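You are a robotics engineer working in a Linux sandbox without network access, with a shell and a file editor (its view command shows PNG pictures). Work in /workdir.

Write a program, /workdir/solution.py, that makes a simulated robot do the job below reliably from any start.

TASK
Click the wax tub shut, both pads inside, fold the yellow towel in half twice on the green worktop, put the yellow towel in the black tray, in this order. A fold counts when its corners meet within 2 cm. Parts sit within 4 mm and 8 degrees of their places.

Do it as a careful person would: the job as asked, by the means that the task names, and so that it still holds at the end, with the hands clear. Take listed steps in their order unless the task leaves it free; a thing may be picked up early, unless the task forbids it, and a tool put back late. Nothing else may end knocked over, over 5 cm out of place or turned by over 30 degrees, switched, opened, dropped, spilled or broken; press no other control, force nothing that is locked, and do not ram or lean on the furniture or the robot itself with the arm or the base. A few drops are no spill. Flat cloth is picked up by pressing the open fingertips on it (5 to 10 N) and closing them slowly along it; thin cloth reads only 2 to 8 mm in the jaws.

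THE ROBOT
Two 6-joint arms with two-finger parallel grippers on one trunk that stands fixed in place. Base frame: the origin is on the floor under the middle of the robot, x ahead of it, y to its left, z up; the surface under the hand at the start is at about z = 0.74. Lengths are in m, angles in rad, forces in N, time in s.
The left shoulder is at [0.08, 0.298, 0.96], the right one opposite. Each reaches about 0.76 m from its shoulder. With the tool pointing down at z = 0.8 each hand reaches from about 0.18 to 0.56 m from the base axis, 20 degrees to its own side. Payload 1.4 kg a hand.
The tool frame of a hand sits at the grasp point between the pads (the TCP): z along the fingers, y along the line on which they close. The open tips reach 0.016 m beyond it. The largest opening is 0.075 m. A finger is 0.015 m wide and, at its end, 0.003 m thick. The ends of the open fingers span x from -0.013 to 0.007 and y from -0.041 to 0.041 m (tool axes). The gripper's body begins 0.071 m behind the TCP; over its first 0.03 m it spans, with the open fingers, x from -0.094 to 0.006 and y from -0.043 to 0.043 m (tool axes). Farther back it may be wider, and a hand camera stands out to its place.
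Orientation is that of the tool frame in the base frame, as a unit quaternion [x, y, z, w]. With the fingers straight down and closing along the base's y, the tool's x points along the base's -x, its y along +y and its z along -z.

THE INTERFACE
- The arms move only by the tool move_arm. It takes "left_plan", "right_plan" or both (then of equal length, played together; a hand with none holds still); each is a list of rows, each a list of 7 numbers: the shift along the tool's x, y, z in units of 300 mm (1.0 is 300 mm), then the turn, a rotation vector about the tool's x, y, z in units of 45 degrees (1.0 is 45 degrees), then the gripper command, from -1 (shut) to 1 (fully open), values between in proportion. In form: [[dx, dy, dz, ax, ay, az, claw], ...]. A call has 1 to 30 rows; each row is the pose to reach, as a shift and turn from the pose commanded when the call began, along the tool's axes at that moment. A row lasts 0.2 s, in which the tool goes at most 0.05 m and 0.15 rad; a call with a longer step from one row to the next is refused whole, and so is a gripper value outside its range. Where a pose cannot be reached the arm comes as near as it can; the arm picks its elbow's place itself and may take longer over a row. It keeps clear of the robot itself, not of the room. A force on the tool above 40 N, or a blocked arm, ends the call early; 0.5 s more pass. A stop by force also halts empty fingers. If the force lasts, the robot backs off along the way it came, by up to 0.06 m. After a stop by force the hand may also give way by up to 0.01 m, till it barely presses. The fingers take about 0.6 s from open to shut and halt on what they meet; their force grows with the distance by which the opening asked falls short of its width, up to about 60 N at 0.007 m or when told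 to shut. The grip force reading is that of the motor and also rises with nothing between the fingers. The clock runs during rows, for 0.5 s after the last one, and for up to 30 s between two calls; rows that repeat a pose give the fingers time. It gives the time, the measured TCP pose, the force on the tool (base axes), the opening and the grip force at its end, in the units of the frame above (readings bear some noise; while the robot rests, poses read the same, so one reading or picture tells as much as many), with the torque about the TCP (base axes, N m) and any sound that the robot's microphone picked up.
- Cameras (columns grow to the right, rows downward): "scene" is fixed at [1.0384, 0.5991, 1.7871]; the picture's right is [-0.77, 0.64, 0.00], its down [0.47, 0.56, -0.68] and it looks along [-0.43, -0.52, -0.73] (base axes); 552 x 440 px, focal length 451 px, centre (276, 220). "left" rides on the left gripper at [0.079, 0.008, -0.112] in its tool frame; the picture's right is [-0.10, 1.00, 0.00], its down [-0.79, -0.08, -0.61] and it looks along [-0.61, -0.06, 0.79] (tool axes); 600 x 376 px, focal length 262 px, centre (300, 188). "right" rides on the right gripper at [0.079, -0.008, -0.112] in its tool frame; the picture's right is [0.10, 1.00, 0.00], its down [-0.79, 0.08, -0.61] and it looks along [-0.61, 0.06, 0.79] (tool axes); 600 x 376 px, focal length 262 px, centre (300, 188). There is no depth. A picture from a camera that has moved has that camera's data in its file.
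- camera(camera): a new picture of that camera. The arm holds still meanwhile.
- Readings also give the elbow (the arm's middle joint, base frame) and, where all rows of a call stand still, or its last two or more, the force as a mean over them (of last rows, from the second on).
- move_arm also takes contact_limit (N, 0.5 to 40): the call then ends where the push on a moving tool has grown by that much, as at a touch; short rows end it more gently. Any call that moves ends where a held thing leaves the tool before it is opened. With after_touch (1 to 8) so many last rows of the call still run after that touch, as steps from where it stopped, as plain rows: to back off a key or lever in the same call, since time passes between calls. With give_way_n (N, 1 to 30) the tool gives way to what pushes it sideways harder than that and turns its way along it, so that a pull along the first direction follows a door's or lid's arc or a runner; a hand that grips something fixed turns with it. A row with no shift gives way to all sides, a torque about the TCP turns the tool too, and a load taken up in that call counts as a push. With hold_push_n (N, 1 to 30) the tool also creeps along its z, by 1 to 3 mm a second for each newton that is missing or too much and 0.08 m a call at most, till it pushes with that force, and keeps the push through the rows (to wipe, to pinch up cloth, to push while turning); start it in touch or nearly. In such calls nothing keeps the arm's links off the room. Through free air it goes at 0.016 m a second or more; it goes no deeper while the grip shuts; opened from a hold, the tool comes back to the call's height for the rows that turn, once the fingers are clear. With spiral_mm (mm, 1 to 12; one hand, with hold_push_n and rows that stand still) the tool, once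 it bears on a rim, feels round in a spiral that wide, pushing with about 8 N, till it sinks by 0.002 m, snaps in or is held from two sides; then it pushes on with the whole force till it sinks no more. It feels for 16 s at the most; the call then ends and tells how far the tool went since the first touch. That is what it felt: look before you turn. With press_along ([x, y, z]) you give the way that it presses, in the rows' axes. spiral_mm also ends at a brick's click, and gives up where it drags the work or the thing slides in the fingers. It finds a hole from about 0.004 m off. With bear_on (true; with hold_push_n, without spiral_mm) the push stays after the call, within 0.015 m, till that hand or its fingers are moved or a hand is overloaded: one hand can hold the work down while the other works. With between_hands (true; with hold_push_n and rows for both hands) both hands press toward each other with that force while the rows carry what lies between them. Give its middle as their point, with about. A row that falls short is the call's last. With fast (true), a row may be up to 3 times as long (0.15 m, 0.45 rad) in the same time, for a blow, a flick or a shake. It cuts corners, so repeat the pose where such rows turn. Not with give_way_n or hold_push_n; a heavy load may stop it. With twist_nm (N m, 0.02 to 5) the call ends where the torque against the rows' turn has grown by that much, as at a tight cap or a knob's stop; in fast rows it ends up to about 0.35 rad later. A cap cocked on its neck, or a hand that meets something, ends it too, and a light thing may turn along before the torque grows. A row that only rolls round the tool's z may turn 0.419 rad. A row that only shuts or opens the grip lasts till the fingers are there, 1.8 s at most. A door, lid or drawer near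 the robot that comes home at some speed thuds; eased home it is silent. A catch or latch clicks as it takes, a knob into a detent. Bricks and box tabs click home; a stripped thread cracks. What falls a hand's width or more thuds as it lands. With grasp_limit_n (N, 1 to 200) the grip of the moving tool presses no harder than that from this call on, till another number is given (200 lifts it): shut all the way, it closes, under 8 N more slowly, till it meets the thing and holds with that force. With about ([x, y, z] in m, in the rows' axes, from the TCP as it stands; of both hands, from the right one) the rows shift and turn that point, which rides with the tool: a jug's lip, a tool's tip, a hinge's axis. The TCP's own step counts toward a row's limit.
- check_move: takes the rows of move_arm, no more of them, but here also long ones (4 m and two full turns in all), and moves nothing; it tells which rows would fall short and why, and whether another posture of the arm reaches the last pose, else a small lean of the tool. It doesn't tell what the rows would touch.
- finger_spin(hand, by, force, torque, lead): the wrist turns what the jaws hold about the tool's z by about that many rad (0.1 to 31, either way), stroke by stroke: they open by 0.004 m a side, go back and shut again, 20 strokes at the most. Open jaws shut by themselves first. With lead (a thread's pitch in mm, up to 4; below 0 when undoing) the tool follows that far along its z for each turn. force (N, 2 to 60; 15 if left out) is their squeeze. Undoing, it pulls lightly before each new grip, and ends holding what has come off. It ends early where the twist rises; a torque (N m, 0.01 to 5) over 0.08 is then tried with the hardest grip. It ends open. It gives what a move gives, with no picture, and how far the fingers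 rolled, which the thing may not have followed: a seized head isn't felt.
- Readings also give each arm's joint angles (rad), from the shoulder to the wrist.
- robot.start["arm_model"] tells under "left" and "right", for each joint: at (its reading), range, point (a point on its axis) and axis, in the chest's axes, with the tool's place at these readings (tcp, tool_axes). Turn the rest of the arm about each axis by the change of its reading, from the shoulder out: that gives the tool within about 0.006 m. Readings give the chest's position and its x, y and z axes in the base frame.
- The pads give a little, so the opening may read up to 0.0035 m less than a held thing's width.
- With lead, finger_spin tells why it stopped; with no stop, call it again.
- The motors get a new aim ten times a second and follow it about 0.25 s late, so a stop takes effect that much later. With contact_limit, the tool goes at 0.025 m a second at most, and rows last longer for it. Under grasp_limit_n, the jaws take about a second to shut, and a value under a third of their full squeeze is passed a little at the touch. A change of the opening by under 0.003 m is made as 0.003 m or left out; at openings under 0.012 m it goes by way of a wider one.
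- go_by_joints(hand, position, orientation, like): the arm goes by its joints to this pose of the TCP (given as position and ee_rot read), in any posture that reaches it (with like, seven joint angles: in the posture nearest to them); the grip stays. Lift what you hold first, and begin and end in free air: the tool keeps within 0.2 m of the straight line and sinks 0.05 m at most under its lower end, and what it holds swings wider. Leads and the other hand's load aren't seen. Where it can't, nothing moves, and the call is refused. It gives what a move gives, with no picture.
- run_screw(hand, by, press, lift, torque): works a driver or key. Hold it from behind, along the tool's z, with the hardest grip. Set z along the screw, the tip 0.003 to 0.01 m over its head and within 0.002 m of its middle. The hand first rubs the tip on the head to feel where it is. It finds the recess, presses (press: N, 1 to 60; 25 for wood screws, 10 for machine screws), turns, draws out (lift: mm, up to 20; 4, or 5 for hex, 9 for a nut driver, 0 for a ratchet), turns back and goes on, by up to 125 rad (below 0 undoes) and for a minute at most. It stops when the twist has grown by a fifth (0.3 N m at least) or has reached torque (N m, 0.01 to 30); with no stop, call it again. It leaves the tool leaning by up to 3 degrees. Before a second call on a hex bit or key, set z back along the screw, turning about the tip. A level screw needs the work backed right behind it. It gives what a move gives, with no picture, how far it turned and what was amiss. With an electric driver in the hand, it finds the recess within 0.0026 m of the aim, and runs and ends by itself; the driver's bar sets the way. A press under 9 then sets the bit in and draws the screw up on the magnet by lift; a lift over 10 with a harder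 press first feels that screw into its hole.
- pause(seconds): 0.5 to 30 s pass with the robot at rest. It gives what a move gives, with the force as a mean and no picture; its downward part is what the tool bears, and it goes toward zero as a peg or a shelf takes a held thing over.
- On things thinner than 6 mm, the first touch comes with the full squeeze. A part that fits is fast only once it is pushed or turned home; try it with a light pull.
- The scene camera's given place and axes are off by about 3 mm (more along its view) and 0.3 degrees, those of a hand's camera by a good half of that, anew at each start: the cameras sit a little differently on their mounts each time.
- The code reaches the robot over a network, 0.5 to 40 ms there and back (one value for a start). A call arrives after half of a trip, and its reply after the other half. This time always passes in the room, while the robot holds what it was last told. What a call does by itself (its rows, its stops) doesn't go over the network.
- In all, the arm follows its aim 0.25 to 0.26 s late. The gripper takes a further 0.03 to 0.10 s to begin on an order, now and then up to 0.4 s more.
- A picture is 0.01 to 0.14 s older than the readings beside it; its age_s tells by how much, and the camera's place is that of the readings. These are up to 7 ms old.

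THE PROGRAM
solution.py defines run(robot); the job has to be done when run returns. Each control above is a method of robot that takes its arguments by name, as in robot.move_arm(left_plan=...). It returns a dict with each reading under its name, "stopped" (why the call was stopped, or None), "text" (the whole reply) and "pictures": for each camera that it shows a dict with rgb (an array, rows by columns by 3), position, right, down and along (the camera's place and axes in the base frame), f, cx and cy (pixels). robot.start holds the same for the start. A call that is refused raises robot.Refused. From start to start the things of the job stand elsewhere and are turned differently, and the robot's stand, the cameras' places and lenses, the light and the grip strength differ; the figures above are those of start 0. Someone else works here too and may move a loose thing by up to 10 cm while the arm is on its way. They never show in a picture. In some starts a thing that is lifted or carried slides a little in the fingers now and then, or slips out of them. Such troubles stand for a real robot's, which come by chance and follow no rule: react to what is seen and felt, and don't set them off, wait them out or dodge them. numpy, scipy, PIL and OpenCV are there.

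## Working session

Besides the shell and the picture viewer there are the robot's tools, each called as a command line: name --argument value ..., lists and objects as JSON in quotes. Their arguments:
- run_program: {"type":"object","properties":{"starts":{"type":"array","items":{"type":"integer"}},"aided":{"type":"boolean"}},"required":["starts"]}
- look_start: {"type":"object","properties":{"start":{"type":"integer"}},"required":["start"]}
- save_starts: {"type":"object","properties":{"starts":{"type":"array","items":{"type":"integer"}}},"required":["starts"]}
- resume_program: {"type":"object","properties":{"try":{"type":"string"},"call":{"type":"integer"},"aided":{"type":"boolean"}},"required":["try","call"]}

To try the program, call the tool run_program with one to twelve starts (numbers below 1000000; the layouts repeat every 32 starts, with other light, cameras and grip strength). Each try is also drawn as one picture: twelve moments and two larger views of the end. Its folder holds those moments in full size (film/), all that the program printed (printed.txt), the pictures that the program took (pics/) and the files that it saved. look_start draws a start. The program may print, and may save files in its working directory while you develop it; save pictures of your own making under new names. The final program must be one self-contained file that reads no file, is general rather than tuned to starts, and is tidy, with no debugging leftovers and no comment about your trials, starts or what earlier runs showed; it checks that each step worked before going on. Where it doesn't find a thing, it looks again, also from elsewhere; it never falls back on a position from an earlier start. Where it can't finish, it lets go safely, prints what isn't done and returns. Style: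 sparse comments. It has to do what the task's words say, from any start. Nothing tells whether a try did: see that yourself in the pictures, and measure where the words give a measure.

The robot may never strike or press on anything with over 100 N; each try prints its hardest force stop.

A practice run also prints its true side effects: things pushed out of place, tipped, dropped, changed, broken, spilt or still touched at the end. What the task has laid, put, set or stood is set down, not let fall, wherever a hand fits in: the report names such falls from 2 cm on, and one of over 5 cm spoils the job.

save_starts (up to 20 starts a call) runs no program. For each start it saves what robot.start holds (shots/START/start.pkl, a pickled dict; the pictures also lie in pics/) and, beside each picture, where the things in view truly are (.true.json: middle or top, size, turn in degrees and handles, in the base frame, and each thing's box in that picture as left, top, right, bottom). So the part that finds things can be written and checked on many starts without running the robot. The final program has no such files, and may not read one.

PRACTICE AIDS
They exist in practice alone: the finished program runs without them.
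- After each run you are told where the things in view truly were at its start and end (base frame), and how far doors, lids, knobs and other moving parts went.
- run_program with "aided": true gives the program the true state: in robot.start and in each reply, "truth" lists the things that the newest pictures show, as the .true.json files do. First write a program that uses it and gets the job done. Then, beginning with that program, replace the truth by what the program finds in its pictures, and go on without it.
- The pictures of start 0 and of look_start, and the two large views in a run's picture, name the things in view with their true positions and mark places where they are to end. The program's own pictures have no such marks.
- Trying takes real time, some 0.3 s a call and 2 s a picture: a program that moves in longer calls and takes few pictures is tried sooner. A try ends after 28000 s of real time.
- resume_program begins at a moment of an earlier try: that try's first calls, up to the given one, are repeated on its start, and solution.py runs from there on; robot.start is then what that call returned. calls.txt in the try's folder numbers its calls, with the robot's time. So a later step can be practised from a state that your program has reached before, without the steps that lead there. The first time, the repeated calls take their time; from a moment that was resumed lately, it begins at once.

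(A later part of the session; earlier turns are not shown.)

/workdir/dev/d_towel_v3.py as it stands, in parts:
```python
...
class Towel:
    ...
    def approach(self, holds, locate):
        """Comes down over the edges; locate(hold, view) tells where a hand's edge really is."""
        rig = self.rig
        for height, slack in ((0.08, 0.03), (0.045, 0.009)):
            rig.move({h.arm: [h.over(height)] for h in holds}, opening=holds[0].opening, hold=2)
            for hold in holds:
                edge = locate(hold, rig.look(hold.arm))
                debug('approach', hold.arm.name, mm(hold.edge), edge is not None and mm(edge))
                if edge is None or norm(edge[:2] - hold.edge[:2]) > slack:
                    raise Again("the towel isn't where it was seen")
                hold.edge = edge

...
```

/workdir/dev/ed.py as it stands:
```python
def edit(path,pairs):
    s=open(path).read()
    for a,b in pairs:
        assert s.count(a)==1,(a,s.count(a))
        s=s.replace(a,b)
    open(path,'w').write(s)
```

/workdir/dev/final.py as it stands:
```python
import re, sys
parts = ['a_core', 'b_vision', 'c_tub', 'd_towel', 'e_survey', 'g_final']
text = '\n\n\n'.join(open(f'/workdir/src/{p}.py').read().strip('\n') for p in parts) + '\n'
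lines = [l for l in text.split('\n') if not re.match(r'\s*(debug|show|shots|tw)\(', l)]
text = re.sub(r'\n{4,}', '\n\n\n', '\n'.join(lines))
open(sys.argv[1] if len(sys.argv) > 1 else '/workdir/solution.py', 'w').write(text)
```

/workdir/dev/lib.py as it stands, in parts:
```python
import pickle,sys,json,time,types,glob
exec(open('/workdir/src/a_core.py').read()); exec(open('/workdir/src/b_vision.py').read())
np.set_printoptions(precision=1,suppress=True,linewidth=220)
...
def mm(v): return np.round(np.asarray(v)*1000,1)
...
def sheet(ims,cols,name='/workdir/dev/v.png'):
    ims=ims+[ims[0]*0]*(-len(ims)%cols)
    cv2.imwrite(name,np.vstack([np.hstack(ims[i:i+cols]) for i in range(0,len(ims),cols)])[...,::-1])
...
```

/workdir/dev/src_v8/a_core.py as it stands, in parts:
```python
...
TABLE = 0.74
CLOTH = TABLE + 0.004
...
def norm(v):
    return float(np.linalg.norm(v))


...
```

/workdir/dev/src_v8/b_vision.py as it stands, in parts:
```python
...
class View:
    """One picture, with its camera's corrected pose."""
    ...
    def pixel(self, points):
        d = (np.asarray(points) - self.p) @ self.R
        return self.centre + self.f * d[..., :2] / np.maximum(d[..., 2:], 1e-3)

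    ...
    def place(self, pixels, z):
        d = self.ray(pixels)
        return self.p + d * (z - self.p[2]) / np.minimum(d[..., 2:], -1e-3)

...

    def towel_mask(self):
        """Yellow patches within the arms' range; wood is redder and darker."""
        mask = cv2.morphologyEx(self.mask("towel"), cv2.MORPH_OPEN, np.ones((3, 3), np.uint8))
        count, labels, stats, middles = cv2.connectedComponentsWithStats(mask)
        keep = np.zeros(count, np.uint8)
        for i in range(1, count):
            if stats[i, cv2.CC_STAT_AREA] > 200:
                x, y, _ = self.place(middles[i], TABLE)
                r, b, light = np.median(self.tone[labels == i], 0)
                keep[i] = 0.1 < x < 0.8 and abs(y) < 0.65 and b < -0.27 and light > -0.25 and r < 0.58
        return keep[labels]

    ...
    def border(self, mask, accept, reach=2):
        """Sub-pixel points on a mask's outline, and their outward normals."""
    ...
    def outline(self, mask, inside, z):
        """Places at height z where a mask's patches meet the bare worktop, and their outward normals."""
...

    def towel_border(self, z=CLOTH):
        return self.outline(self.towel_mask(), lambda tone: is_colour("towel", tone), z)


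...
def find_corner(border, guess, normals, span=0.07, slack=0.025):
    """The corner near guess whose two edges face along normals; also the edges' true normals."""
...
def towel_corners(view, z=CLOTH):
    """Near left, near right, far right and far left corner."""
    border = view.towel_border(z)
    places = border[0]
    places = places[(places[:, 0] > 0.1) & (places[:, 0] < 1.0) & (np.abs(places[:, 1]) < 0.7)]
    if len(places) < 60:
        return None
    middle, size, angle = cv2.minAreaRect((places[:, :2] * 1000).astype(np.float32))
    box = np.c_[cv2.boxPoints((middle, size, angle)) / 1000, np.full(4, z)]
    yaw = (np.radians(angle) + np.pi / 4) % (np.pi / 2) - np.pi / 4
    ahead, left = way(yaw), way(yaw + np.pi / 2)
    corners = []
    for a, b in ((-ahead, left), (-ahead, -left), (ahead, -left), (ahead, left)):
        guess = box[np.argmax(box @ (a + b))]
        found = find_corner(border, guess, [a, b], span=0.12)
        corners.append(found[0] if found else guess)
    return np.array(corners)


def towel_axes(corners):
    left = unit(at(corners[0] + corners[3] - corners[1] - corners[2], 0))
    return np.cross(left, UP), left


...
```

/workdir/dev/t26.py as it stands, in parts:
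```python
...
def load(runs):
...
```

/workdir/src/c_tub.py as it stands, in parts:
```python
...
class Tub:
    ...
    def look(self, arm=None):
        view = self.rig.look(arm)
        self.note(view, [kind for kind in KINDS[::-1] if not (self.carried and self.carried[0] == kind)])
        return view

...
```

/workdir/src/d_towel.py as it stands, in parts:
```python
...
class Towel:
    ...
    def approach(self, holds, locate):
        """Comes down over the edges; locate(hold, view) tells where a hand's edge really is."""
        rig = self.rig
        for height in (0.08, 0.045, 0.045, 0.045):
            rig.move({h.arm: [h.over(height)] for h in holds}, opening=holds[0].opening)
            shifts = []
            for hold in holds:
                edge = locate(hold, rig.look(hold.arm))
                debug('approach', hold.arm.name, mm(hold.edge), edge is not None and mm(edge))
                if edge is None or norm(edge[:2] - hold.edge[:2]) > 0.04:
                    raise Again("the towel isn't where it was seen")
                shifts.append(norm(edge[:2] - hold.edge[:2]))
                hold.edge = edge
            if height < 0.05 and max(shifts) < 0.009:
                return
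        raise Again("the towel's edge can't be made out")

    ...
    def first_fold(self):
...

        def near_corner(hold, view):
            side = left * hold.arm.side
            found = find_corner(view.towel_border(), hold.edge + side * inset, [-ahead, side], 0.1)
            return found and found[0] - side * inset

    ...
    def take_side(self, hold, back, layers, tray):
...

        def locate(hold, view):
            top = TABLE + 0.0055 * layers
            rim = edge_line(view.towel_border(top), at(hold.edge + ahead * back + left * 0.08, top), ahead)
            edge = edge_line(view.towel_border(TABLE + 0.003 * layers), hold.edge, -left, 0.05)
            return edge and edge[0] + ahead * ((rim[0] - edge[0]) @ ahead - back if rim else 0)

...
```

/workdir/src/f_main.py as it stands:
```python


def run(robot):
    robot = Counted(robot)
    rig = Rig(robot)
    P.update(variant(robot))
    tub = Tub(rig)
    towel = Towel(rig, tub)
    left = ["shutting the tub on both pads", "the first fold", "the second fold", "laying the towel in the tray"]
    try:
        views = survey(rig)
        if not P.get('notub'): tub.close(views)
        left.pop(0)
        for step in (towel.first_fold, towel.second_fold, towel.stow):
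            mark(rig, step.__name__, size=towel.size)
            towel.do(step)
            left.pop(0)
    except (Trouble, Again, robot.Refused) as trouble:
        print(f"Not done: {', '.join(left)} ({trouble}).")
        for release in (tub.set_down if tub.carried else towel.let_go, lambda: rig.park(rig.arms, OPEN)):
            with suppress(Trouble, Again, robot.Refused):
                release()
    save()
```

View /workdir/dev/v.png

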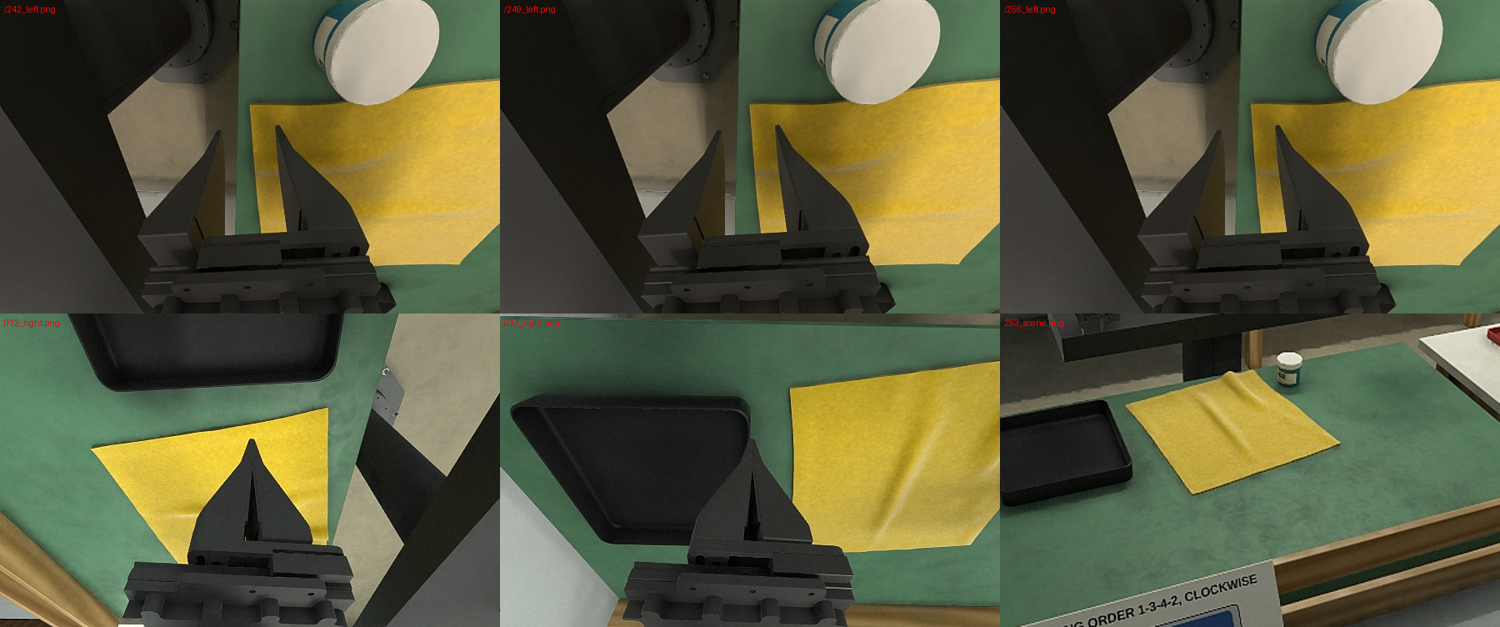

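```bash
cd /workdir && cat > dev/t40.py <<'EOF'
exec(open('/workdir/dev/lib.py').read())
from PIL import Image
def V(f):
    J=json.load(open(f[:-4]+'.json')); J['rgb']=np.array(Image.open(f).convert('RGB')); return View(J)
if __name__=='__main__':
    v=V(sys.argv[1]); print('green',v.green.round(2))
    m=v.mask('towel'); tm=v.towel_mask(); print(m.sum(),tm.sum())
    mask=cv2.morphologyEx(m,cv2.MORPH_OPEN,np.ones((3,3),np.uint8)); n,lab,st,mid=cv2.connectedComponentsWithStats(mask)
    for i in range(1,n):
        if st[i,4]>200: print(i,st[i],mm(v.place(mid[i],TABLE)),np.round(np.median(v.tone[lab==i],0),2).tolist())
    pl,out=v.towel_border()
    im=v.rgb.astype(np.uint8).copy(); im2=im.copy(); im2[m>0]=(255,0,255); im2[v.mask('green')>0]=(0,255,0)
    for u in v.pixel(pl): cv2.circle(im,tuple(u.round().astype(int).tolist()),1,(255,0,0),-1)
    sheet([im,im2],2)
EOF
python3 dev/t40.py runs/147_start1095/pics/256_left.png
```

```text
green [-0.3 -0.3  4.7]
48299 47479
1 [  300    94   300   226 47479] [450.7 -97.3 740. ] [0.47999998927116394, -0.6399999856948853, 0.5199999809265137]
2 [261 169   8  58 329] [ 226.6 -100.9  740. ] [0.41999998688697815, -0.20999999344348907, -0.6800000071525574]
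3 [256 229  13  52 398] [ 219.2 -208.9  740. ] [0.44999998807907104, -0.28999999165534973, -0.6700000166893005]
```

View /workdir/dev/v.png

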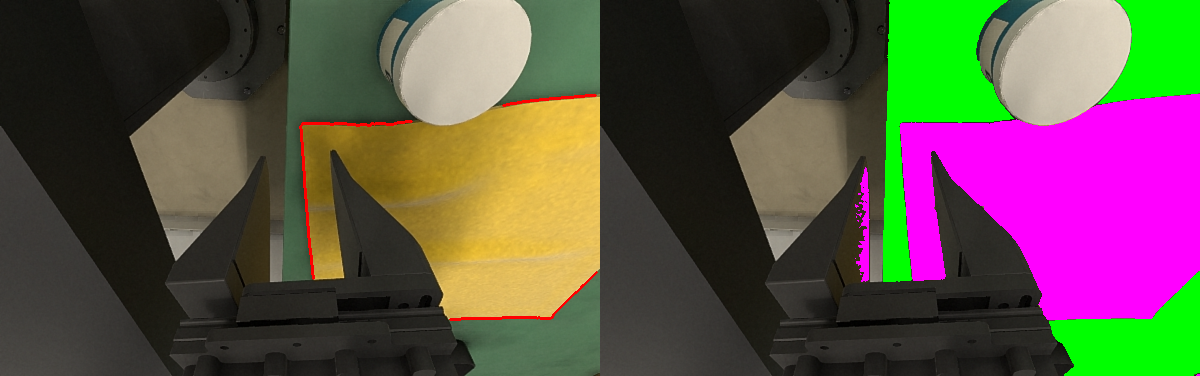

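```bash
cd /workdir && python3 - <<'EOF'
__name__='x'
exec(open('dev/t40.py').read())
d='runs/147_start1095/pics/'
for f in ('001_scene','203_scene','252_scene'):
    s=V(d+f+'.png'); C=towel_corners(s); print(f,mm(C[:,:2]).tolist())
ahead,left=towel_axes(C)
for f in ('207_left','256_left'):
    v=V(d+f+'.png'); b=v.towel_border()
    for g in (C[0],np.array([.272,.014,CLOTH])):
        r=find_corner(b,g,[-ahead,left],0.1); print(f,mm(g),r and (mm(r[0]),r[1]))
im=s.rgb.astype(np.uint8).copy(); pl,out=s.towel_border()
big=cv2.resize(im[200:330,180:400],None,fx=5,fy=5,interpolation=cv2.INTER_CUBIC)
for u in s.pixel(pl): cv2.circle(big,tuple(((u-[180,200]+.5)*5).round().astype(int).tolist()),1,(255,0,0),-1)
for u in s.pixel(C): cv2.circle(big,tuple(((u-[180,200]+.5)*5).round().astype(int).tolist()),5,(0,0,255),2)
sheet([big],1)
EOF
```

```text
001_scene [[260.1, 30.7], [317.7, -335.1], [673.4, -285.6], [619.5, 66.2]]
203_scene [[260.5, 30.8], [317.6, -334.8], [673.4, -285.5], [619.4, 66.0]]
252_scene [[260.5, 30.8], [317.6, -335.0], [673.5, -285.5], [619.4, 66.0]]
207_left [260.5  30.8 744. ] None
207_left [272.  14. 744.] (array([261.4,  -9.2, 744. ]), [array([-1. , -0.1,  0. ]), array([-0.,  1.,  0.])])
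256_left [260.5  30.8 744. ] None
256_left [272.  14. 744.] (array([261.5,  -9.8, 744. ]), [array([-1. , -0.1,  0. ]), array([-0.,  1.,  0.])])
```

View /workdir/dev/v.png

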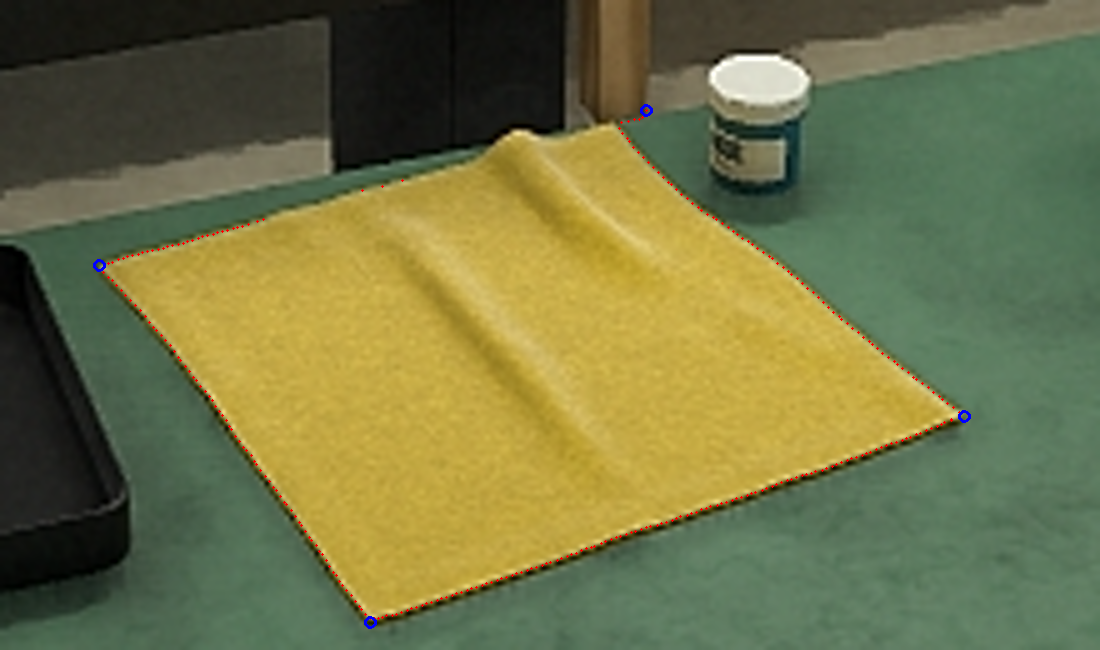

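```bash
cd /workdir && cat > dev/t41.py <<'EOF'
__name__='x'
exec(open('/workdir/dev/t40.py').read())
import multiprocessing as mp, re
TR={}
for k in range(32):
    T=json.load(open('/workdir/shots/%d/pics/000_scene.true.json'%k))['things']
    TR[k]=np.array([t for t in T if t['name']=='yellow towel'][0]['own_corners'])
D={}
for d in sorted(glob.glob('/workdir/runs/*_start*')):
    m=re.search(r'start(\d+)$',d)
    if m and glob.glob(d+'/pics/000_scene.json') and int(d.split('/')[-1][:3])>40: D[int(m.group(1))]=d
res=[]
for s,d in D.items():
    try: C=towel_corners(V(d+'/pics/000_scene.png'))
    except Exception as e: print(d,e); continue
    if C is None: print(d,'none'); continue
    e=(C-TR[s%32])[:,:2]*1000; e-=np.median(e,0)
    res.append((np.linalg.norm(e,axis=1).max(),d[14:],s%32,np.linalg.norm(e,axis=1).round()))
res.sort(key=lambda r:-r[0]); print(len(res),np.percentile([r[0] for r in res],[50,90,99]))
for r in res[:14]: print(r[1:])
EOF
python3 dev/t41.py; python3 - <<'EOF'
exec(open('/workdir/dev/ed.py').read())
edit('/workdir/src/b_vision.py',[('found = find_corner(border, guess, [a, b], span=0.12)','found = find_corner(border, guess, [a, b], span=0.12) or find_corner(border, guess, [a, b], span=0.3)')])
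EOF
python3 dev/t41.py
```

```text
350 [ 2.9  8.6 18.5]
('105_start307', 19, array([93., 82., 82., 82.]))
('144_start1078', 22, array([19., 34., 18., 19.]))
('147_start1095', 7, array([27.,  2.,  1.,  0.]))
('103_start220', 28, array([23.,  1.,  1.,  2.]))
('137_start1056', 0, array([14.,  3.,  3.,  1.]))
('134_start484', 4, array([13.,  3.,  4.,  5.]))
('139_start516', 4, array([13.,  4.,  5.,  4.]))
('075_start231', 7, array([12.,  1.,  2.,  1.]))
('058_start167', 7, array([12.,  1.,  1.,  0.]))
('115_start380', 28, array([12.,  2.,  3.,  3.]))
('113_start348', 28, array([12.,  4.,  4.,  6.]))
('126_start452', 4, array([12.,  3.,  4.,  3.]))
('146_start551', 7, array([11.,  1.,  2.,  2.]))
('125_start434', 18, array([11.,  1.,  1.,  2.]))
350 [ 2.9  6.  12.9]
('105_start307', 19, array([ 37.,  37.,  37., 137.]))
('144_start1078', 22, array([19., 34., 18., 19.]))
('103_start220', 28, array([23.,  1.,  1.,  2.]))
('137_start1056', 0, array([14.,  3.,  3.,  1.]))
('123_start1028', 4, array([12.,  2.,  2.,  2.]))
('108_start324', 4, array([12.,  1.,  2.,  0.]))
('115_start380', 28, array([12.,  2.,  3.,  3.]))
('139_start516', 4, array([11.,  4.,  4.,  5.]))
('074_start199', 7, array([10.,  1.,  3.,  2.]))
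('074_start224', 0, array([10.,  1.,  0.,  2.]))
('147_start1088', 0, array([9., 1., 2., 2.]))
('126_start452', 4, array([8., 2., 4., 4.]))
('123_start1031', 7, array([8., 2., 3., 1.]))
('108_start327', 7, array([8., 2., 2., 5.]))
```

```bash
cd /workdir && python3 - <<'EOF'
__name__='x'
exec(open('dev/t40.py').read())
ims=[]
for d in ('105_start307','144_start1078','103_start220'):
    s=V('runs/%s/pics/000_scene.png'%d); C=towel_corners(s); pl,out=s.towel_border()
    o=(s.pixel(C).mean(0)-[100,75]).astype(int).clip(0)
    big=cv2.resize(s.rgb.astype(np.uint8)[o[1]:o[1]+150,o[0]:o[0]+200],(500,375),interpolation=cv2.INTER_CUBIC)
    for u in s.pixel(pl): cv2.circle(big,tuple(((u-o+.5)*2.5).round().astype(int).tolist()),1,(255,0,0),-1)
    for u in s.pixel(C): cv2.circle(big,tuple(((u-o+.5)*2.5).round().astype(int).tolist()),5,(0,0,255),2)
    ims.append(big); print(d,mm(C[:,:2]).tolist(),len(pl),mm(pl.min(0)),mm(pl.max(0)))
sheet(ims,3)
EOF
```

```text
105_start307 [[385.6, 133.9], [442.7, -278.5], [797.6, -232.1], [719.7, 291.5]] 511 [ 393.8 -277.5  744. ] [796.1 272.5 744. ]
144_start1078 [[267.8, 143.9], [325.5, -210.4], [629.3, -160.4], [581.3, 194.8]] 307 [ 268.1 -192.4  744. ] [628.3 194.3 744. ]
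103_start220 [[206.9, 55.2], [307.5, -274.6], [656.6, -196.5], [572.7, 150.8]] 436 [ 235.8 -273.7  744. ] [655.2 150.  744. ]
```

View /workdir/dev/v.png

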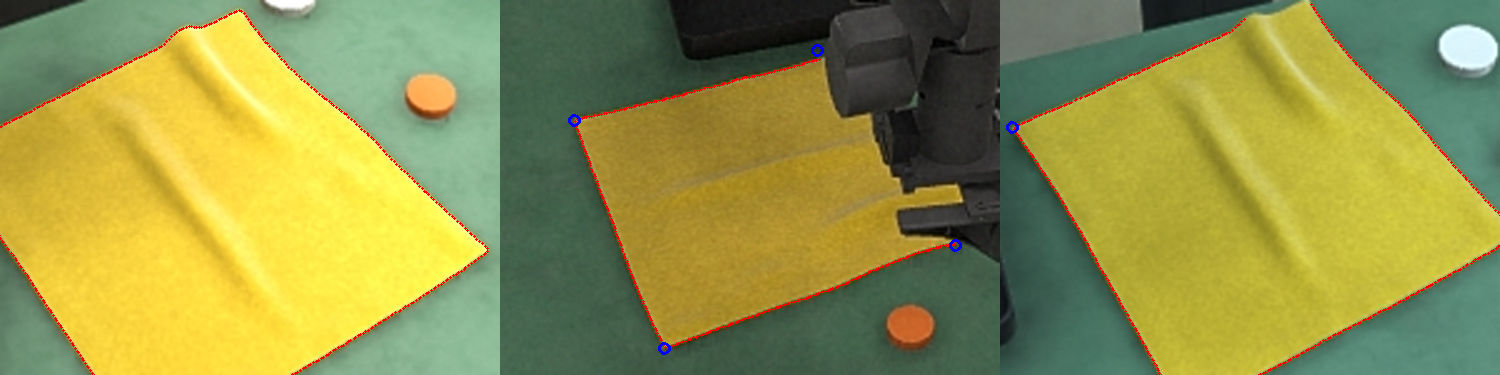

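```bash
cd /workdir && python3 dev/t40.py runs/105_start307/pics/000_scene.png; cat runs/105_start307/printed.txt; grep -m3 -E "calibrated|AGAIN" runs/105_start307/debug.txt | cut -c1-200
```

```text
green [-0.3 -0.2  5.2]
24683 21155
1 [279   0  69  44 877] [-552.4  495.5  740. ] [0.5199999809265137, -0.2199999988079071, -0.49000000953674316]
9 [  199   215   220   180 20942] [615.8 -89.7 740. ] [0.41999998688697815, -0.9100000262260437, 0.25999999046325684]
11 [433 255  20  14 213] [653.5 253.2 740. ] [0.5600000023841858, -0.4000000059604645, 0.11999999731779099]
13 [ 435  380  117   60 1563] [998.  115.3 740. ] [0.5099999904632568, -0.18000000715255737, -0.27000001072883606]
Not done: laying the towel in the tray (the towel doesn't lie inside the tray).
   9.2 calibrated [12, 10] [array([-0.3, -0. ,  0.6,  1. , -0.8, -4.3]), array([-0.2,  0.2,  0. , -0.6, -0.1,  1.7])]
```

View /workdir/dev/v.png

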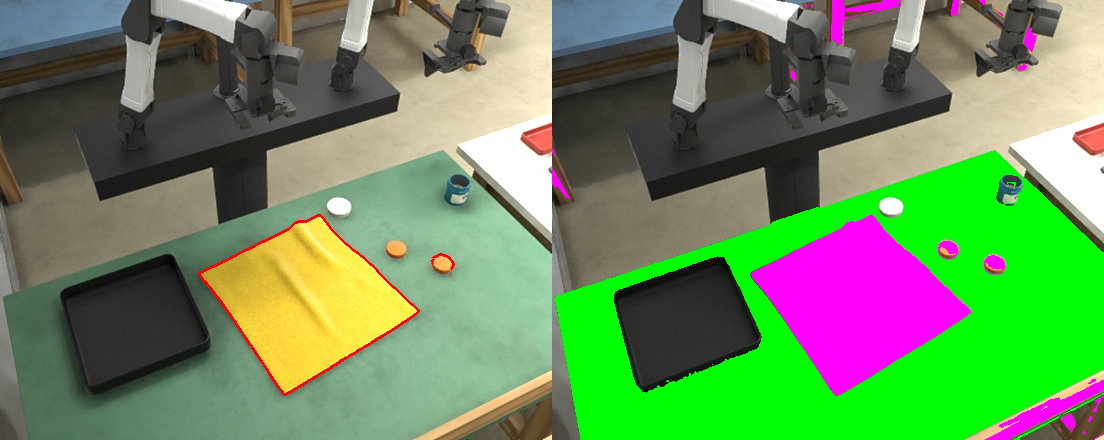

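```bash
cd /workdir && python3 - <<'EOF'
exec(open('/workdir/dev/ed.py').read())
edit('/workdir/src/b_vision.py',[('def towel_mask(self):','def towel_mask(self, least=200):'),
('            if stats[i, cv2.CC_STAT_AREA] > 200:','            if stats[i, cv2.CC_STAT_AREA] > least:'),
('''    def towel_border(self, z=CLOTH):
        return self.outline(self.towel_mask(),''','''    def towel_border(self, z=CLOTH, least=200):
        return self.outline(self.towel_mask(least),'''),
('''    border = view.towel_border(z)
    places = border[0]''','''    border = view.towel_border(z, 700)
    places = border[0]''')])
edit('/workdir/src/d_towel.py',[('''locate(hold, view) tells where a hand's edge really is."""
        rig = self.rig
''','''locate(hold, view, slack) tells where a hand's edge really is."""
        rig, slack = self.rig, min(0.03 + 0.01 * self.tries, 0.07)
'''),
('edge = locate(hold, rig.look(hold.arm))','edge = locate(hold, rig.look(hold.arm), slack)'),
('norm(edge[:2] - hold.edge[:2]) > 0.04:','norm(edge[:2] - hold.edge[:2]) > slack:'),
('def near_corner(hold, view):','def near_corner(hold, view, slack):'),
('[-ahead, side], 0.1)','[-ahead, side], 0.1, slack)'),
('def locate(hold, view):','def locate(hold, view, slack):'),
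('hold.edge, -left, 0.05)','hold.edge, -left, 0.05, slack)')])
EOF
python3 dev/t41.py | head -5; ./mk.sh src/c_tub.py src/d_towel.py src/e_survey.py src/f_main.py
```

```text
350 [ 2.9  6.  12.2]
('144_start1078', 22, array([19., 34., 18., 19.]))
('103_start220', 28, array([23.,  1.,  1.,  2.]))
('137_start1056', 0, array([14.,  3.,  3.,  1.]))
('123_start1028', 4, array([12.,  2.,  2.,  2.]))
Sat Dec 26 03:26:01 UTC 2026
```

run_program --starts '[1095,307,220,1056]' --aided true

```text
start 1095: the program ran to its end; ended at 331 s after 300 calls; force stops 0; side effects: none; picture: runs/148_start1095/film.png
truly, at the start (base frame, m): wax tub middle [0.348, 0.074, 0.772], turned -9.0 degrees; wax pad middle [0.602, 0.16, 0.748], turned -11.0 degrees; wax pad middle [0.492, 0.323, 0.748], turned -154.0 degrees; tub lid middle [0.326, 0.177, 0.747], turned -41.0 degrees; yellow towel middle [0.472, -0.128, 0.744], its own corners [[0.272, 0.014, 0.744], [0.32, -0.326, 0.743], [0.674, -0.278, 0.745], [0.621, 0.073, 0.744]], 98% lying open; green worktop top [0.602, -0.15, 0.74], turned -90.0 degrees; black tray top [0.46, -0.5, 0.744], turned -90.0 degrees
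truly, at the end (base frame, m): wax tub middle [0.348, 0.075, 0.772], turned -9.0 degrees; tub lid middle [0.348, 0.075, 0.799], turned -95.0 degrees; yellow towel middle [0.465, -0.505, 0.756], its own corners [[0.537, -0.411, 0.751], [0.533, -0.4, 0.752], [0.538, -0.408, 0.764], [0.541, -0.415, 0.747]], 26% lying open; green worktop top [0.602, -0.15, 0.74], turned -90.0 degrees; black tray top [0.46, -0.5, 0.744], turned -90.0 degrees; black tray middle [0.46, -0.5, 0.76], turned -90.0 degrees; red tray middle [0.36, 0.76, 0.753], turned -90.0 degrees

start 307: the program ran to its end; ended at 410 s after 355 calls; force stops 0; side effects: none; picture: runs/148_start307/film.png
truly, at the start (base frame, m): wax tub middle [0.488, 0.405, 0.772], turned 141.0 degrees; wax pad middle [0.659, 0.239, 0.748], turned 0.0 degrees; wax pad middle [0.575, 0.167, 0.748], turned 83.0 degrees; tub lid middle [0.394, 0.114, 0.747], turned 21.0 degrees; yellow towel middle [0.594, -0.083, 0.744], its own corners [[0.394, 0.059, 0.744], [0.442, -0.281, 0.743], [0.796, -0.234, 0.745], [0.744, 0.118, 0.744]], 98% lying open; green worktop top [0.652, -0.1, 0.74], turned -90.0 degrees; black tray top [0.51, -0.45, 0.744], turned -90.0 degrees; red tray middle [0.41, 0.81, 0.753], turned -90.0 degrees
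truly, at the end (base frame, m): wax tub middle [0.488, 0.406, 0.772], turned 141.0 degrees; tub lid middle [0.488, 0.406, 0.799], turned -15.0 degrees; yellow towel middle [0.511, -0.442, 0.756], its own corners [[0.589, -0.347, 0.752], [0.582, -0.344, 0.757], [0.587, -0.356, 0.764], [0.59, -0.35, 0.747]], 26% lying open; green worktop top [0.652, -0.1, 0.74], turned -90.0 degrees; black tray top [0.51, -0.45, 0.744], turned -90.0 degrees; black tray middle [0.51, -0.45, 0.76], turned -90.0 degrees

start 220: the program ran to its end; ended at 269 s after 238 calls; force stops 0; side effects: none; picture: runs/148_start220/film.png
truly, at the start (base frame, m): wax tub middle [0.417, 0.42, 0.772], turned 35.0 degrees; wax pad middle [0.484, 0.191, 0.748], turned 110.0 degrees; wax pad middle [0.418, 0.279, 0.748], turned -163.0 degrees; tub lid middle [0.345, 0.186, 0.747], turned -46.0 degrees; yellow towel middle [0.435, -0.071, 0.744], its own corners [[0.223, 0.053, 0.744], [0.301, -0.281, 0.743], [0.649, -0.204, 0.745], [0.566, 0.142, 0.744]], 98% lying open; green worktop top [0.552, -0.1, 0.74], turned -90.0 degrees; black tray top [0.41, -0.45, 0.744], turned -90.0 degrees; red tray middle [0.31, 0.81, 0.753], turned -90.0 degrees
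truly, at the end (base frame, m): wax tub middle [0.416, 0.421, 0.772], turned 35.0 degrees; tub lid middle [0.416, 0.421, 0.799], turned -5.0 degrees; yellow towel middle [0.418, -0.449, 0.756], its own corners [[0.497, -0.359, 0.752], [0.493, -0.35, 0.756], [0.498, -0.363, 0.765], [0.499, -0.359, 0.747]], 26% lying open; green worktop top [0.552, -0.1, 0.74], turned -90.0 degrees; black tray top [0.41, -0.45, 0.744], turned -90.0 degrees; black tray middle [0.41, -0.45, 0.76], turned -90.0 degrees

start 1056: the program ran to its end; ended at 343 s after 289 calls; force stops 0; side effects: none; picture: runs/148_start1056/film.png
truly, at the start (base frame, m): wax tub middle [0.521, 0.421, 0.772], turned -122.0 degrees; wax pad middle [0.546, 0.19, 0.748], turned -23.0 degrees; wax pad middle [0.328, 0.356, 0.748], turned 1.0 degrees; tub lid middle [0.442, 0.222, 0.747], turned 128.0 degrees; yellow towel middle [0.498, -0.047, 0.744], its own corners [[0.304, 0.104, 0.744], [0.338, -0.238, 0.743], [0.693, -0.206, 0.745], [0.656, 0.147, 0.744]], 97% lying open; green worktop top [0.602, -0.05, 0.74], turned -90.0 degrees; black tray top [0.46, -0.4, 0.744], turned -90.0 degrees
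truly, at the end (base frame, m): wax tub middle [0.521, 0.419, 0.772], turned -123.0 degrees; tub lid middle [0.521, 0.419, 0.799], turned 54.0 degrees; yellow towel middle [0.458, -0.406, 0.756], its own corners [[0.543, -0.317, 0.752], [0.538, -0.311, 0.756], [0.538, -0.324, 0.764], [0.543, -0.319, 0.747]], 26% lying open; green worktop top [0.602, -0.05, 0.74], turned -90.0 degrees; black tray top [0.46, -0.4, 0.744], turned -90.0 degrees; black tray middle [0.46, -0.4, 0.76], turned -90.0 degrees
```

```bash
cd /workdir && grep -E "AGAIN|hover" runs/148_*/debug.txt | cut -c1-150; grep -E "approach|shifts" runs/148_start1095/debug.txt | head -8 | cut -c1-140; python3 dev/final.py && grep -nE "debug|P\.get|truth|show\(|shots\(|open\(|tw\(" solution.py; python3 -m py_compile solution.py; awk 'length>140' solution.py; cp solution.py dev/final_v11.py
```

```text
runs/148_start1056/debug.txt: 275.7 AGAIN the jaws hold too few layers
runs/148_start1056/debug.txt: 301.6 AGAIN the jaws hold too few layers
runs/148_start1095/debug.txt:  40.5 AGAIN the pad needs another grip
runs/148_start1095/debug.txt: 291.1 AGAIN the jaws hold too few layers
runs/148_start307/debug.txt:  41.5 AGAIN the pad needs another grip
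runs/148_start307/debug.txt: 103.7 AGAIN the pad has moved
runs/148_start307/debug.txt: 131.5 AGAIN the pad needs another grip
runs/148_start307/debug.txt: 223.3 AGAIN the lid doesn't snap on
 188.9 approach left [265.2  -4.5 744. ] [270.1  -0.7 744. ]
 188.9 approach right [ 313.9 -311.9  744. ] [ 316.5 -314.2  744. ]
 191.4 approach left [270.1  -0.7 744. ] [269.   -1.7 744. ]
 191.4 approach right [ 316.5 -314.2  744. ] [ 317.  -314.1  744. ]
 211.3 shifts [ 0.  -6.3]
 233.7 approach right [ 469.2 -316.9  748. ] [ 451.6 -319.7  748. ]
 236.2 approach right [ 451.6 -319.7  748. ] [ 452.1 -319.7  748. ]
 269.6 approach right [ 442.1 -283.   756. ] [ 432.6 -284.2  756. ]
```

run_program --starts '[1096,1097,1098,1099,1100,1101,1102,1103,1104,1105,1106,1107]'

```text
start 1096: the program ran to its end; ended at 275 s after 231 calls; force stops 0; side effects: none; picture: runs/149_start1096/film.png
truly, at the start (base frame, m): wax tub middle [0.557, 0.339, 0.772], turned 72.0 degrees; wax pad middle [0.404, 0.113, 0.748], turned 67.0 degrees; wax pad middle [0.491, 0.164, 0.748], turned -9.0 degrees; tub lid middle [0.35, 0.249, 0.747], turned 66.0 degrees; yellow towel middle [0.513, -0.146, 0.744], its own corners [[0.32, 0.005, 0.744], [0.352, -0.336, 0.743], [0.708, -0.306, 0.745], [0.672, 0.048, 0.744]], 97% lying open; green worktop top [0.602, -0.15, 0.74], turned -90.0 degrees; black tray top [0.46, -0.5, 0.744], turned -90.0 degrees; red tray middle [0.36, 0.76, 0.753], turned -90.0 degrees
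truly, at the end (base frame, m): wax tub middle [0.558, 0.34, 0.772], turned 71.0 degrees; tub lid middle [0.558, 0.34, 0.799], turned -17.0 degrees; yellow towel middle [0.467, -0.49, 0.756], its own corners [[0.551, -0.4, 0.753], [0.545, -0.394, 0.757], [0.549, -0.409, 0.764], [0.55, -0.402, 0.747]], 26% lying open; green worktop top [0.602, -0.15, 0.74], turned -90.0 degrees; black tray top [0.46, -0.5, 0.744], turned -90.0 degrees; black tray middle [0.46, -0.5, 0.76], turned -90.0 degrees; red tray middle [0.36, 0.76, 0.753], turned -90.0 degrees

start 1097: the program ran to its end; ended at 303 s after 292 calls; force stops 0; side effects: none; picture: runs/149_start1097/film.png
truly, at the start (base frame, m): wax tub middle [0.337, 0.311, 0.772], turned 58.0 degrees; wax pad middle [0.194, 0.422, 0.748], turned -1.0 degrees; wax pad middle [0.479, 0.297, 0.748], turned -117.0 degrees; tub lid middle [0.306, 0.437, 0.747], turned -92.0 degrees; yellow towel middle [0.501, 0.014, 0.744], its own corners [[0.3, 0.155, 0.744], [0.351, -0.185, 0.743], [0.704, -0.135, 0.745], [0.649, 0.216, 0.744]], 97% lying open; green worktop top [0.502, 0.0, 0.74], turned -90.0 degrees; black tray top [0.36, -0.35, 0.744], turned -90.0 degrees; black tray middle [0.36, -0.35, 0.76], turned -90.0 degrees
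truly, at the end (base frame, m): wax tub middle [0.269, 0.324, 0.772], turned 60.0 degrees; tub lid middle [0.269, 0.324, 0.799], turned -116.0 degrees; yellow towel middle [0.363, -0.349, 0.756], its own corners [[0.438, -0.259, 0.752], [0.444, -0.253, 0.754], [0.446, -0.265, 0.764], [0.44, -0.258, 0.747]], 26% lying open; green worktop top [0.502, 0.0, 0.74], turned -90.0 degrees; black tray top [0.36, -0.35, 0.744], turned -90.0 degrees; black tray middle [0.36, -0.35, 0.76], turned -90.0 degrees

start 1098: the program ran to its end; ended at 457 s after 401 calls; force stops 0; side effects: none; picture: runs/149_start1098/film.png
truly, at the start (base frame, m): wax tub middle [0.26, 0.135, 0.772], turned 89.0 degrees; wax pad middle [0.366, 0.168, 0.748], turned 50.0 degrees; wax pad middle [0.507, 0.201, 0.748], turned -69.0 degrees; tub lid middle [0.209, 0.361, 0.747], turned -91.0 degrees; yellow towel middle [0.499, -0.065, 0.744], its own corners [[0.315, 0.097, 0.744], [0.327, -0.246, 0.743], [0.684, -0.236, 0.745], [0.669, 0.119, 0.744]], 98% lying open; green worktop top [0.502, -0.1, 0.74], turned -90.0 degrees; black tray top [0.36, -0.45, 0.744], turned -90.0 degrees
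truly, at the end (base frame, m): wax tub middle [0.205, 0.054, 0.772], turned 86.0 degrees; tub lid middle [0.205, 0.054, 0.799], turned -130.0 degrees; yellow towel middle [0.363, -0.458, 0.756], its own corners [[0.445, -0.365, 0.752], [0.435, -0.355, 0.757], [0.443, -0.372, 0.764], [0.443, -0.367, 0.747]], 26% lying open; green worktop top [0.502, -0.1, 0.74], turned -90.0 degrees; black tray top [0.36, -0.45, 0.744], turned -90.0 degrees; black tray middle [0.36, -0.45, 0.76], turned -90.0 degrees

start 1099: the program ran to its end; ended at 306 s after 270 calls; force stops 0; side effects: none; picture: runs/149_start1099/film.png
truly, at the start (base frame, m): wax tub middle [0.314, 0.168, 0.772], turned -32.0 degrees; wax pad middle [0.527, 0.285, 0.748], turned -125.0 degrees; wax pad middle [0.435, 0.248, 0.748], turned 85.0 degrees; tub lid middle [0.469, 0.447, 0.747], turned 31.0 degrees; yellow towel middle [0.502, -0.023, 0.744], its own corners [[0.306, 0.124, 0.744], [0.345, -0.217, 0.743], [0.7, -0.179, 0.745], [0.656, 0.174, 0.744]], 98% lying open; green worktop top [0.552, -0.05, 0.74], turned -90.0 degrees; black tray top [0.41, -0.4, 0.744], turned -90.0 degrees
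truly, at the end (base frame, m): wax tub middle [0.315, 0.168, 0.772], turned -32.0 degrees; tub lid middle [0.315, 0.168, 0.799], turned -16.0 degrees; yellow towel middle [0.415, -0.41, 0.756], its own corners [[0.481, -0.309, 0.752], [0.487, -0.308, 0.756], [0.488, -0.32, 0.764], [0.484, -0.311, 0.747]], 26% lying open; green worktop top [0.552, -0.05, 0.74], turned -90.0 degrees; black tray top [0.41, -0.4, 0.744], turned -90.0 degrees; black tray middle [0.41, -0.4, 0.76], turned -90.0 degrees

start 1100: the program ran to its end; ended at 304 s after 271 calls; force stops 0; side effects: none; picture: runs/149_start1100/film.png
truly, at the start (base frame, m): wax tub middle [0.291, 0.423, 0.772], turned 179.0 degrees; wax pad middle [0.339, 0.567, 0.748], turned 116.0 degrees; wax pad middle [0.33, 0.327, 0.748], turned -132.0 degrees; tub lid middle [0.546, 0.355, 0.747], turned 164.0 degrees; yellow towel middle [0.479, 0.054, 0.744], its own corners [[0.289, 0.209, 0.744], [0.315, -0.134, 0.743], [0.671, -0.109, 0.745], [0.641, 0.245, 0.744]], 98% lying open; green worktop top [0.552, 0.05, 0.74], turned -90.0 degrees; black tray top [0.41, -0.3, 0.744], turned -90.0 degrees; black tray middle [0.41, -0.3, 0.76], turned -90.0 degrees
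truly, at the end (base frame, m): wax tub middle [0.291, 0.423, 0.772], turned 179.0 degrees; tub lid middle [0.291, 0.423, 0.799], turned 87.0 degrees; yellow towel middle [0.413, -0.312, 0.756], its own corners [[0.481, -0.207, 0.752], [0.475, -0.207, 0.758], [0.475, -0.222, 0.766], [0.483, -0.208, 0.747]], 26% lying open; green worktop top [0.552, 0.05, 0.74], turned -90.0 degrees; black tray top [0.41, -0.3, 0.744], turned -90.0 degrees; black tray middle [0.41, -0.3, 0.76], turned -90.0 degrees

start 1101: the program ran to its end; ended at 351 s after 287 calls; force stops 0; side effects: none; picture: runs/149_start1101/film.png
truly, at the start (base frame, m): wax tub middle [0.321, 0.298, 0.772], turned 103.0 degrees; wax pad middle [0.533, 0.477, 0.748], turned 91.0 degrees; wax pad middle [0.515, 0.34, 0.748], turned 45.0 degrees; tub lid middle [0.343, 0.492, 0.747], turned -7.0 degrees; yellow towel middle [0.552, 0.073, 0.744], its own corners [[0.38, 0.248, 0.744], [0.368, -0.095, 0.743], [0.725, -0.111, 0.745], [0.734, 0.245, 0.744]], 98% lying open; green worktop top [0.602, 0.05, 0.74], turned -90.0 degrees; black tray top [0.46, -0.3, 0.744], turned -90.0 degrees; black tray middle [0.46, -0.3, 0.76], turned -90.0 degrees
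truly, at the end (base frame, m): wax tub middle [0.32, 0.3, 0.772], turned 104.0 degrees; tub lid middle [0.32, 0.3, 0.799], turned -41.0 degrees; yellow towel middle [0.45, -0.301, 0.756], its own corners [[0.533, -0.22, 0.752], [0.538, -0.212, 0.755], [0.542, -0.225, 0.763], [0.533, -0.217, 0.747]], 26% lying open; green worktop top [0.602, 0.05, 0.74], turned -90.0 degrees; black tray top [0.46, -0.3, 0.744], turned -90.0 degrees; black tray middle [0.46, -0.3, 0.76], turned -90.0 degrees

start 1102: the program ran to its end; ended at 257 s after 228 calls; force stops 0; side effects: none; picture: runs/149_start1102/film.png
truly, at the start (base frame, m): wax tub middle [0.494, 0.207, 0.772], turned 133.0 degrees; wax pad middle [0.29, 0.193, 0.748], turned 155.0 degrees; wax pad middle [0.461, 0.355, 0.748], turned -132.0 degrees; tub lid middle [0.321, 0.313, 0.747], turned 43.0 degrees; yellow towel middle [0.458, -0.081, 0.744], its own corners [[0.256, 0.058, 0.744], [0.31, -0.281, 0.743], [0.663, -0.228, 0.745], [0.604, 0.123, 0.744]], 98% lying open; green worktop top [0.552, -0.1, 0.74], turned -90.0 degrees; black tray top [0.41, -0.45, 0.744], turned -90.0 degrees
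truly, at the end (base frame, m): wax tub middle [0.492, 0.206, 0.772], turned 133.0 degrees; tub lid middle [0.492, 0.206, 0.799], turned 108.0 degrees; yellow towel middle [0.416, -0.442, 0.756], its own corners [[0.498, -0.35, 0.752], [0.494, -0.345, 0.757], [0.497, -0.359, 0.764], [0.498, -0.352, 0.747]], 26% lying open; green worktop top [0.552, -0.1, 0.74], turned -90.0 degrees; black tray top [0.41, -0.45, 0.744], turned -90.0 degrees; black tray middle [0.41, -0.45, 0.76], turned -90.0 degrees

start 1103: the program ran to its end; ended at 267 s after 260 calls; force stops 0; side effects: none; picture: runs/149_start1103/film.png
truly, at the start (base frame, m): wax tub middle [0.274, 0.189, 0.772], turned -72.0 degrees; wax pad middle [0.563, 0.268, 0.748], turned 122.0 degrees; wax pad middle [0.241, 0.109, 0.748], turned -9.0 degrees; tub lid middle [0.316, 0.079, 0.747], turned -176.0 degrees; yellow towel middle [0.492, -0.143, 0.744], its own corners [[0.287, -0.008, 0.744], [0.347, -0.346, 0.743], [0.699, -0.286, 0.745], [0.634, 0.064, 0.744]], 98% lying open; green worktop top [0.502, -0.15, 0.74], turned -90.0 degrees; black tray top [0.36, -0.5, 0.744], turned -90.0 degrees; black tray middle [0.36, -0.5, 0.76], turned -90.0 degrees
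truly, at the end (base frame, m): wax tub middle [0.273, 0.19, 0.772], turned -72.0 degrees; tub lid middle [0.273, 0.19, 0.799], turned -162.0 degrees; yellow towel middle [0.363, -0.49, 0.756], its own corners [[0.443, -0.395, 0.752], [0.436, -0.394, 0.758], [0.439, -0.403, 0.764], [0.445, -0.399, 0.747]], 26% lying open; green worktop top [0.502, -0.15, 0.74], turned -90.0 degrees; black tray top [0.36, -0.5, 0.744], turned -90.0 degrees; black tray middle [0.36, -0.5, 0.76], turned -90.0 degrees

start 1104: the program ran to its end; ended at 286 s after 277 calls; force stops 0; side effects: none; picture: runs/149_start1104/film.png
truly, at the start (base frame, m): wax tub middle [0.318, 0.327, 0.772], turned 90.0 degrees; wax pad middle [0.619, 0.377, 0.748], turned 49.0 degrees; wax pad middle [0.52, 0.328, 0.748], turned 89.0 degrees; tub lid middle [0.348, 0.503, 0.747], turned -145.0 degrees; yellow towel middle [0.446, 0.048, 0.744], its own corners [[0.258, 0.206, 0.744], [0.278, -0.137, 0.743], [0.635, -0.119, 0.745], [0.611, 0.236, 0.744]], 97% lying open; green worktop top [0.552, 0.0, 0.74], turned -90.0 degrees; black tray top [0.41, -0.35, 0.744], turned -90.0 degrees; black tray middle [0.41, -0.35, 0.76], turned -90.0 degrees
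truly, at the end (base frame, m): wax tub middle [0.319, 0.328, 0.772], turned 90.0 degrees; tub lid middle [0.319, 0.328, 0.799], turned -175.0 degrees; yellow towel middle [0.407, -0.351, 0.756], its own corners [[0.48, -0.261, 0.752], [0.482, -0.248, 0.755], [0.485, -0.261, 0.763], [0.481, -0.26, 0.747]], 26% lying open; green worktop top [0.552, 0.0, 0.74], turned -90.0 degrees; black tray top [0.41, -0.35, 0.744], turned -90.0 degrees; black tray middle [0.41, -0.35, 0.76], turned -90.0 degrees

start 1105: the program ran to its end; ended at 296 s after 253 calls; force stops 0; side effects: none; picture: runs/149_start1105/film.png
truly, at the start (base frame, m): wax tub middle [0.53, 0.262, 0.772], turned 104.0 degrees; wax pad middle [0.428, 0.327, 0.748], turned 67.0 degrees; wax pad middle [0.315, 0.404, 0.748], turned 23.0 degrees; tub lid middle [0.322, 0.304, 0.747], turned -85.0 degrees; yellow towel middle [0.539, 0.043, 0.744], its own corners [[0.351, 0.201, 0.744], [0.371, -0.142, 0.743], [0.728, -0.124, 0.745], [0.704, 0.231, 0.744]], 98% lying open; green worktop top [0.602, 0.0, 0.74], turned -90.0 degrees; black tray top [0.46, -0.35, 0.744], turned -90.0 degrees; black tray middle [0.46, -0.35, 0.76], turned -90.0 degrees
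truly, at the end (base frame, m): wax tub middle [0.533, 0.261, 0.772], turned 105.0 degrees; tub lid middle [0.533, 0.261, 0.799], turned 9.0 degrees; yellow towel middle [0.458, -0.365, 0.757], its own corners [[0.539, -0.284, 0.752], [0.532, -0.264, 0.75], [0.54, -0.274, 0.761], [0.538, -0.277, 0.747]], 26% lying open; green worktop top [0.602, 0.0, 0.74], turned -90.0 degrees; black tray top [0.46, -0.35, 0.744], turned -90.0 degrees; black tray middle [0.46, -0.35, 0.76], turned -90.0 degrees

start 1106: the program ran to its end; ended at 313 s after 294 calls; force stops 0; side effects: none; picture: runs/149_start1106/film.png
truly, at the start (base frame, m): wax tub middle [0.49, 0.23, 0.772], turned 114.0 degrees; wax pad middle [0.279, 0.173, 0.748], turned 61.0 degrees; wax pad middle [0.478, 0.42, 0.748], turned 56.0 degrees; tub lid middle [0.282, 0.287, 0.747], turned -72.0 degrees; yellow towel middle [0.465, -0.098, 0.744], its own corners [[0.271, 0.052, 0.744], [0.305, -0.29, 0.743], [0.661, -0.257, 0.745], [0.622, 0.097, 0.744]], 98% lying open; green worktop top [0.552, -0.1, 0.74], turned -90.0 degrees; black tray top [0.41, -0.45, 0.744], turned -90.0 degrees
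truly, at the end (base frame, m): wax tub middle [0.49, 0.23, 0.772], turned 114.0 degrees; tub lid middle [0.49, 0.23, 0.799], turned -19.0 degrees; yellow towel middle [0.415, -0.453, 0.756], its own corners [[0.493, -0.363, 0.752], [0.493, -0.352, 0.755], [0.496, -0.367, 0.765], [0.492, -0.363, 0.747]], 26% lying open; green worktop top [0.552, -0.1, 0.74], turned -90.0 degrees; black tray top [0.41, -0.45, 0.744], turned -90.0 degrees; black tray middle [0.41, -0.45, 0.76], turned -90.0 degrees

start 1107: the program ran to its end; ended at 291 s after 244 calls; force stops 0; side effects: none; picture: runs/149_start1107/film.png
truly, at the start (base frame, m): wax tub middle [0.488, 0.405, 0.772], turned 141.0 degrees; wax pad middle [0.659, 0.24, 0.748], turned 0.0 degrees; wax pad middle [0.575, 0.167, 0.748], turned 83.0 degrees; tub lid middle [0.394, 0.114, 0.747], turned 21.0 degrees; yellow towel middle [0.594, -0.083, 0.744], its own corners [[0.394, 0.059, 0.744], [0.442, -0.28, 0.743], [0.796, -0.234, 0.745], [0.744, 0.118, 0.744]], 98% lying open; green worktop top [0.652, -0.1, 0.74], turned -90.0 degrees; black tray top [0.51, -0.45, 0.744], turned -90.0 degrees
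truly, at the end (base frame, m): wax tub middle [0.488, 0.405, 0.772], turned 141.0 degrees; tub lid middle [0.488, 0.405, 0.799], turned 4.0 degrees; yellow towel middle [0.512, -0.439, 0.756], its own corners [[0.587, -0.343, 0.753], [0.572, -0.331, 0.755], [0.578, -0.344, 0.764], [0.59, -0.347, 0.748]], 26% lying open; green worktop top [0.652, -0.1, 0.74], turned -90.0 degrees; black tray top [0.51, -0.45, 0.744], turned -90.0 degrees; black tray middle [0.51, -0.45, 0.76], turned -90.0 degrees
```

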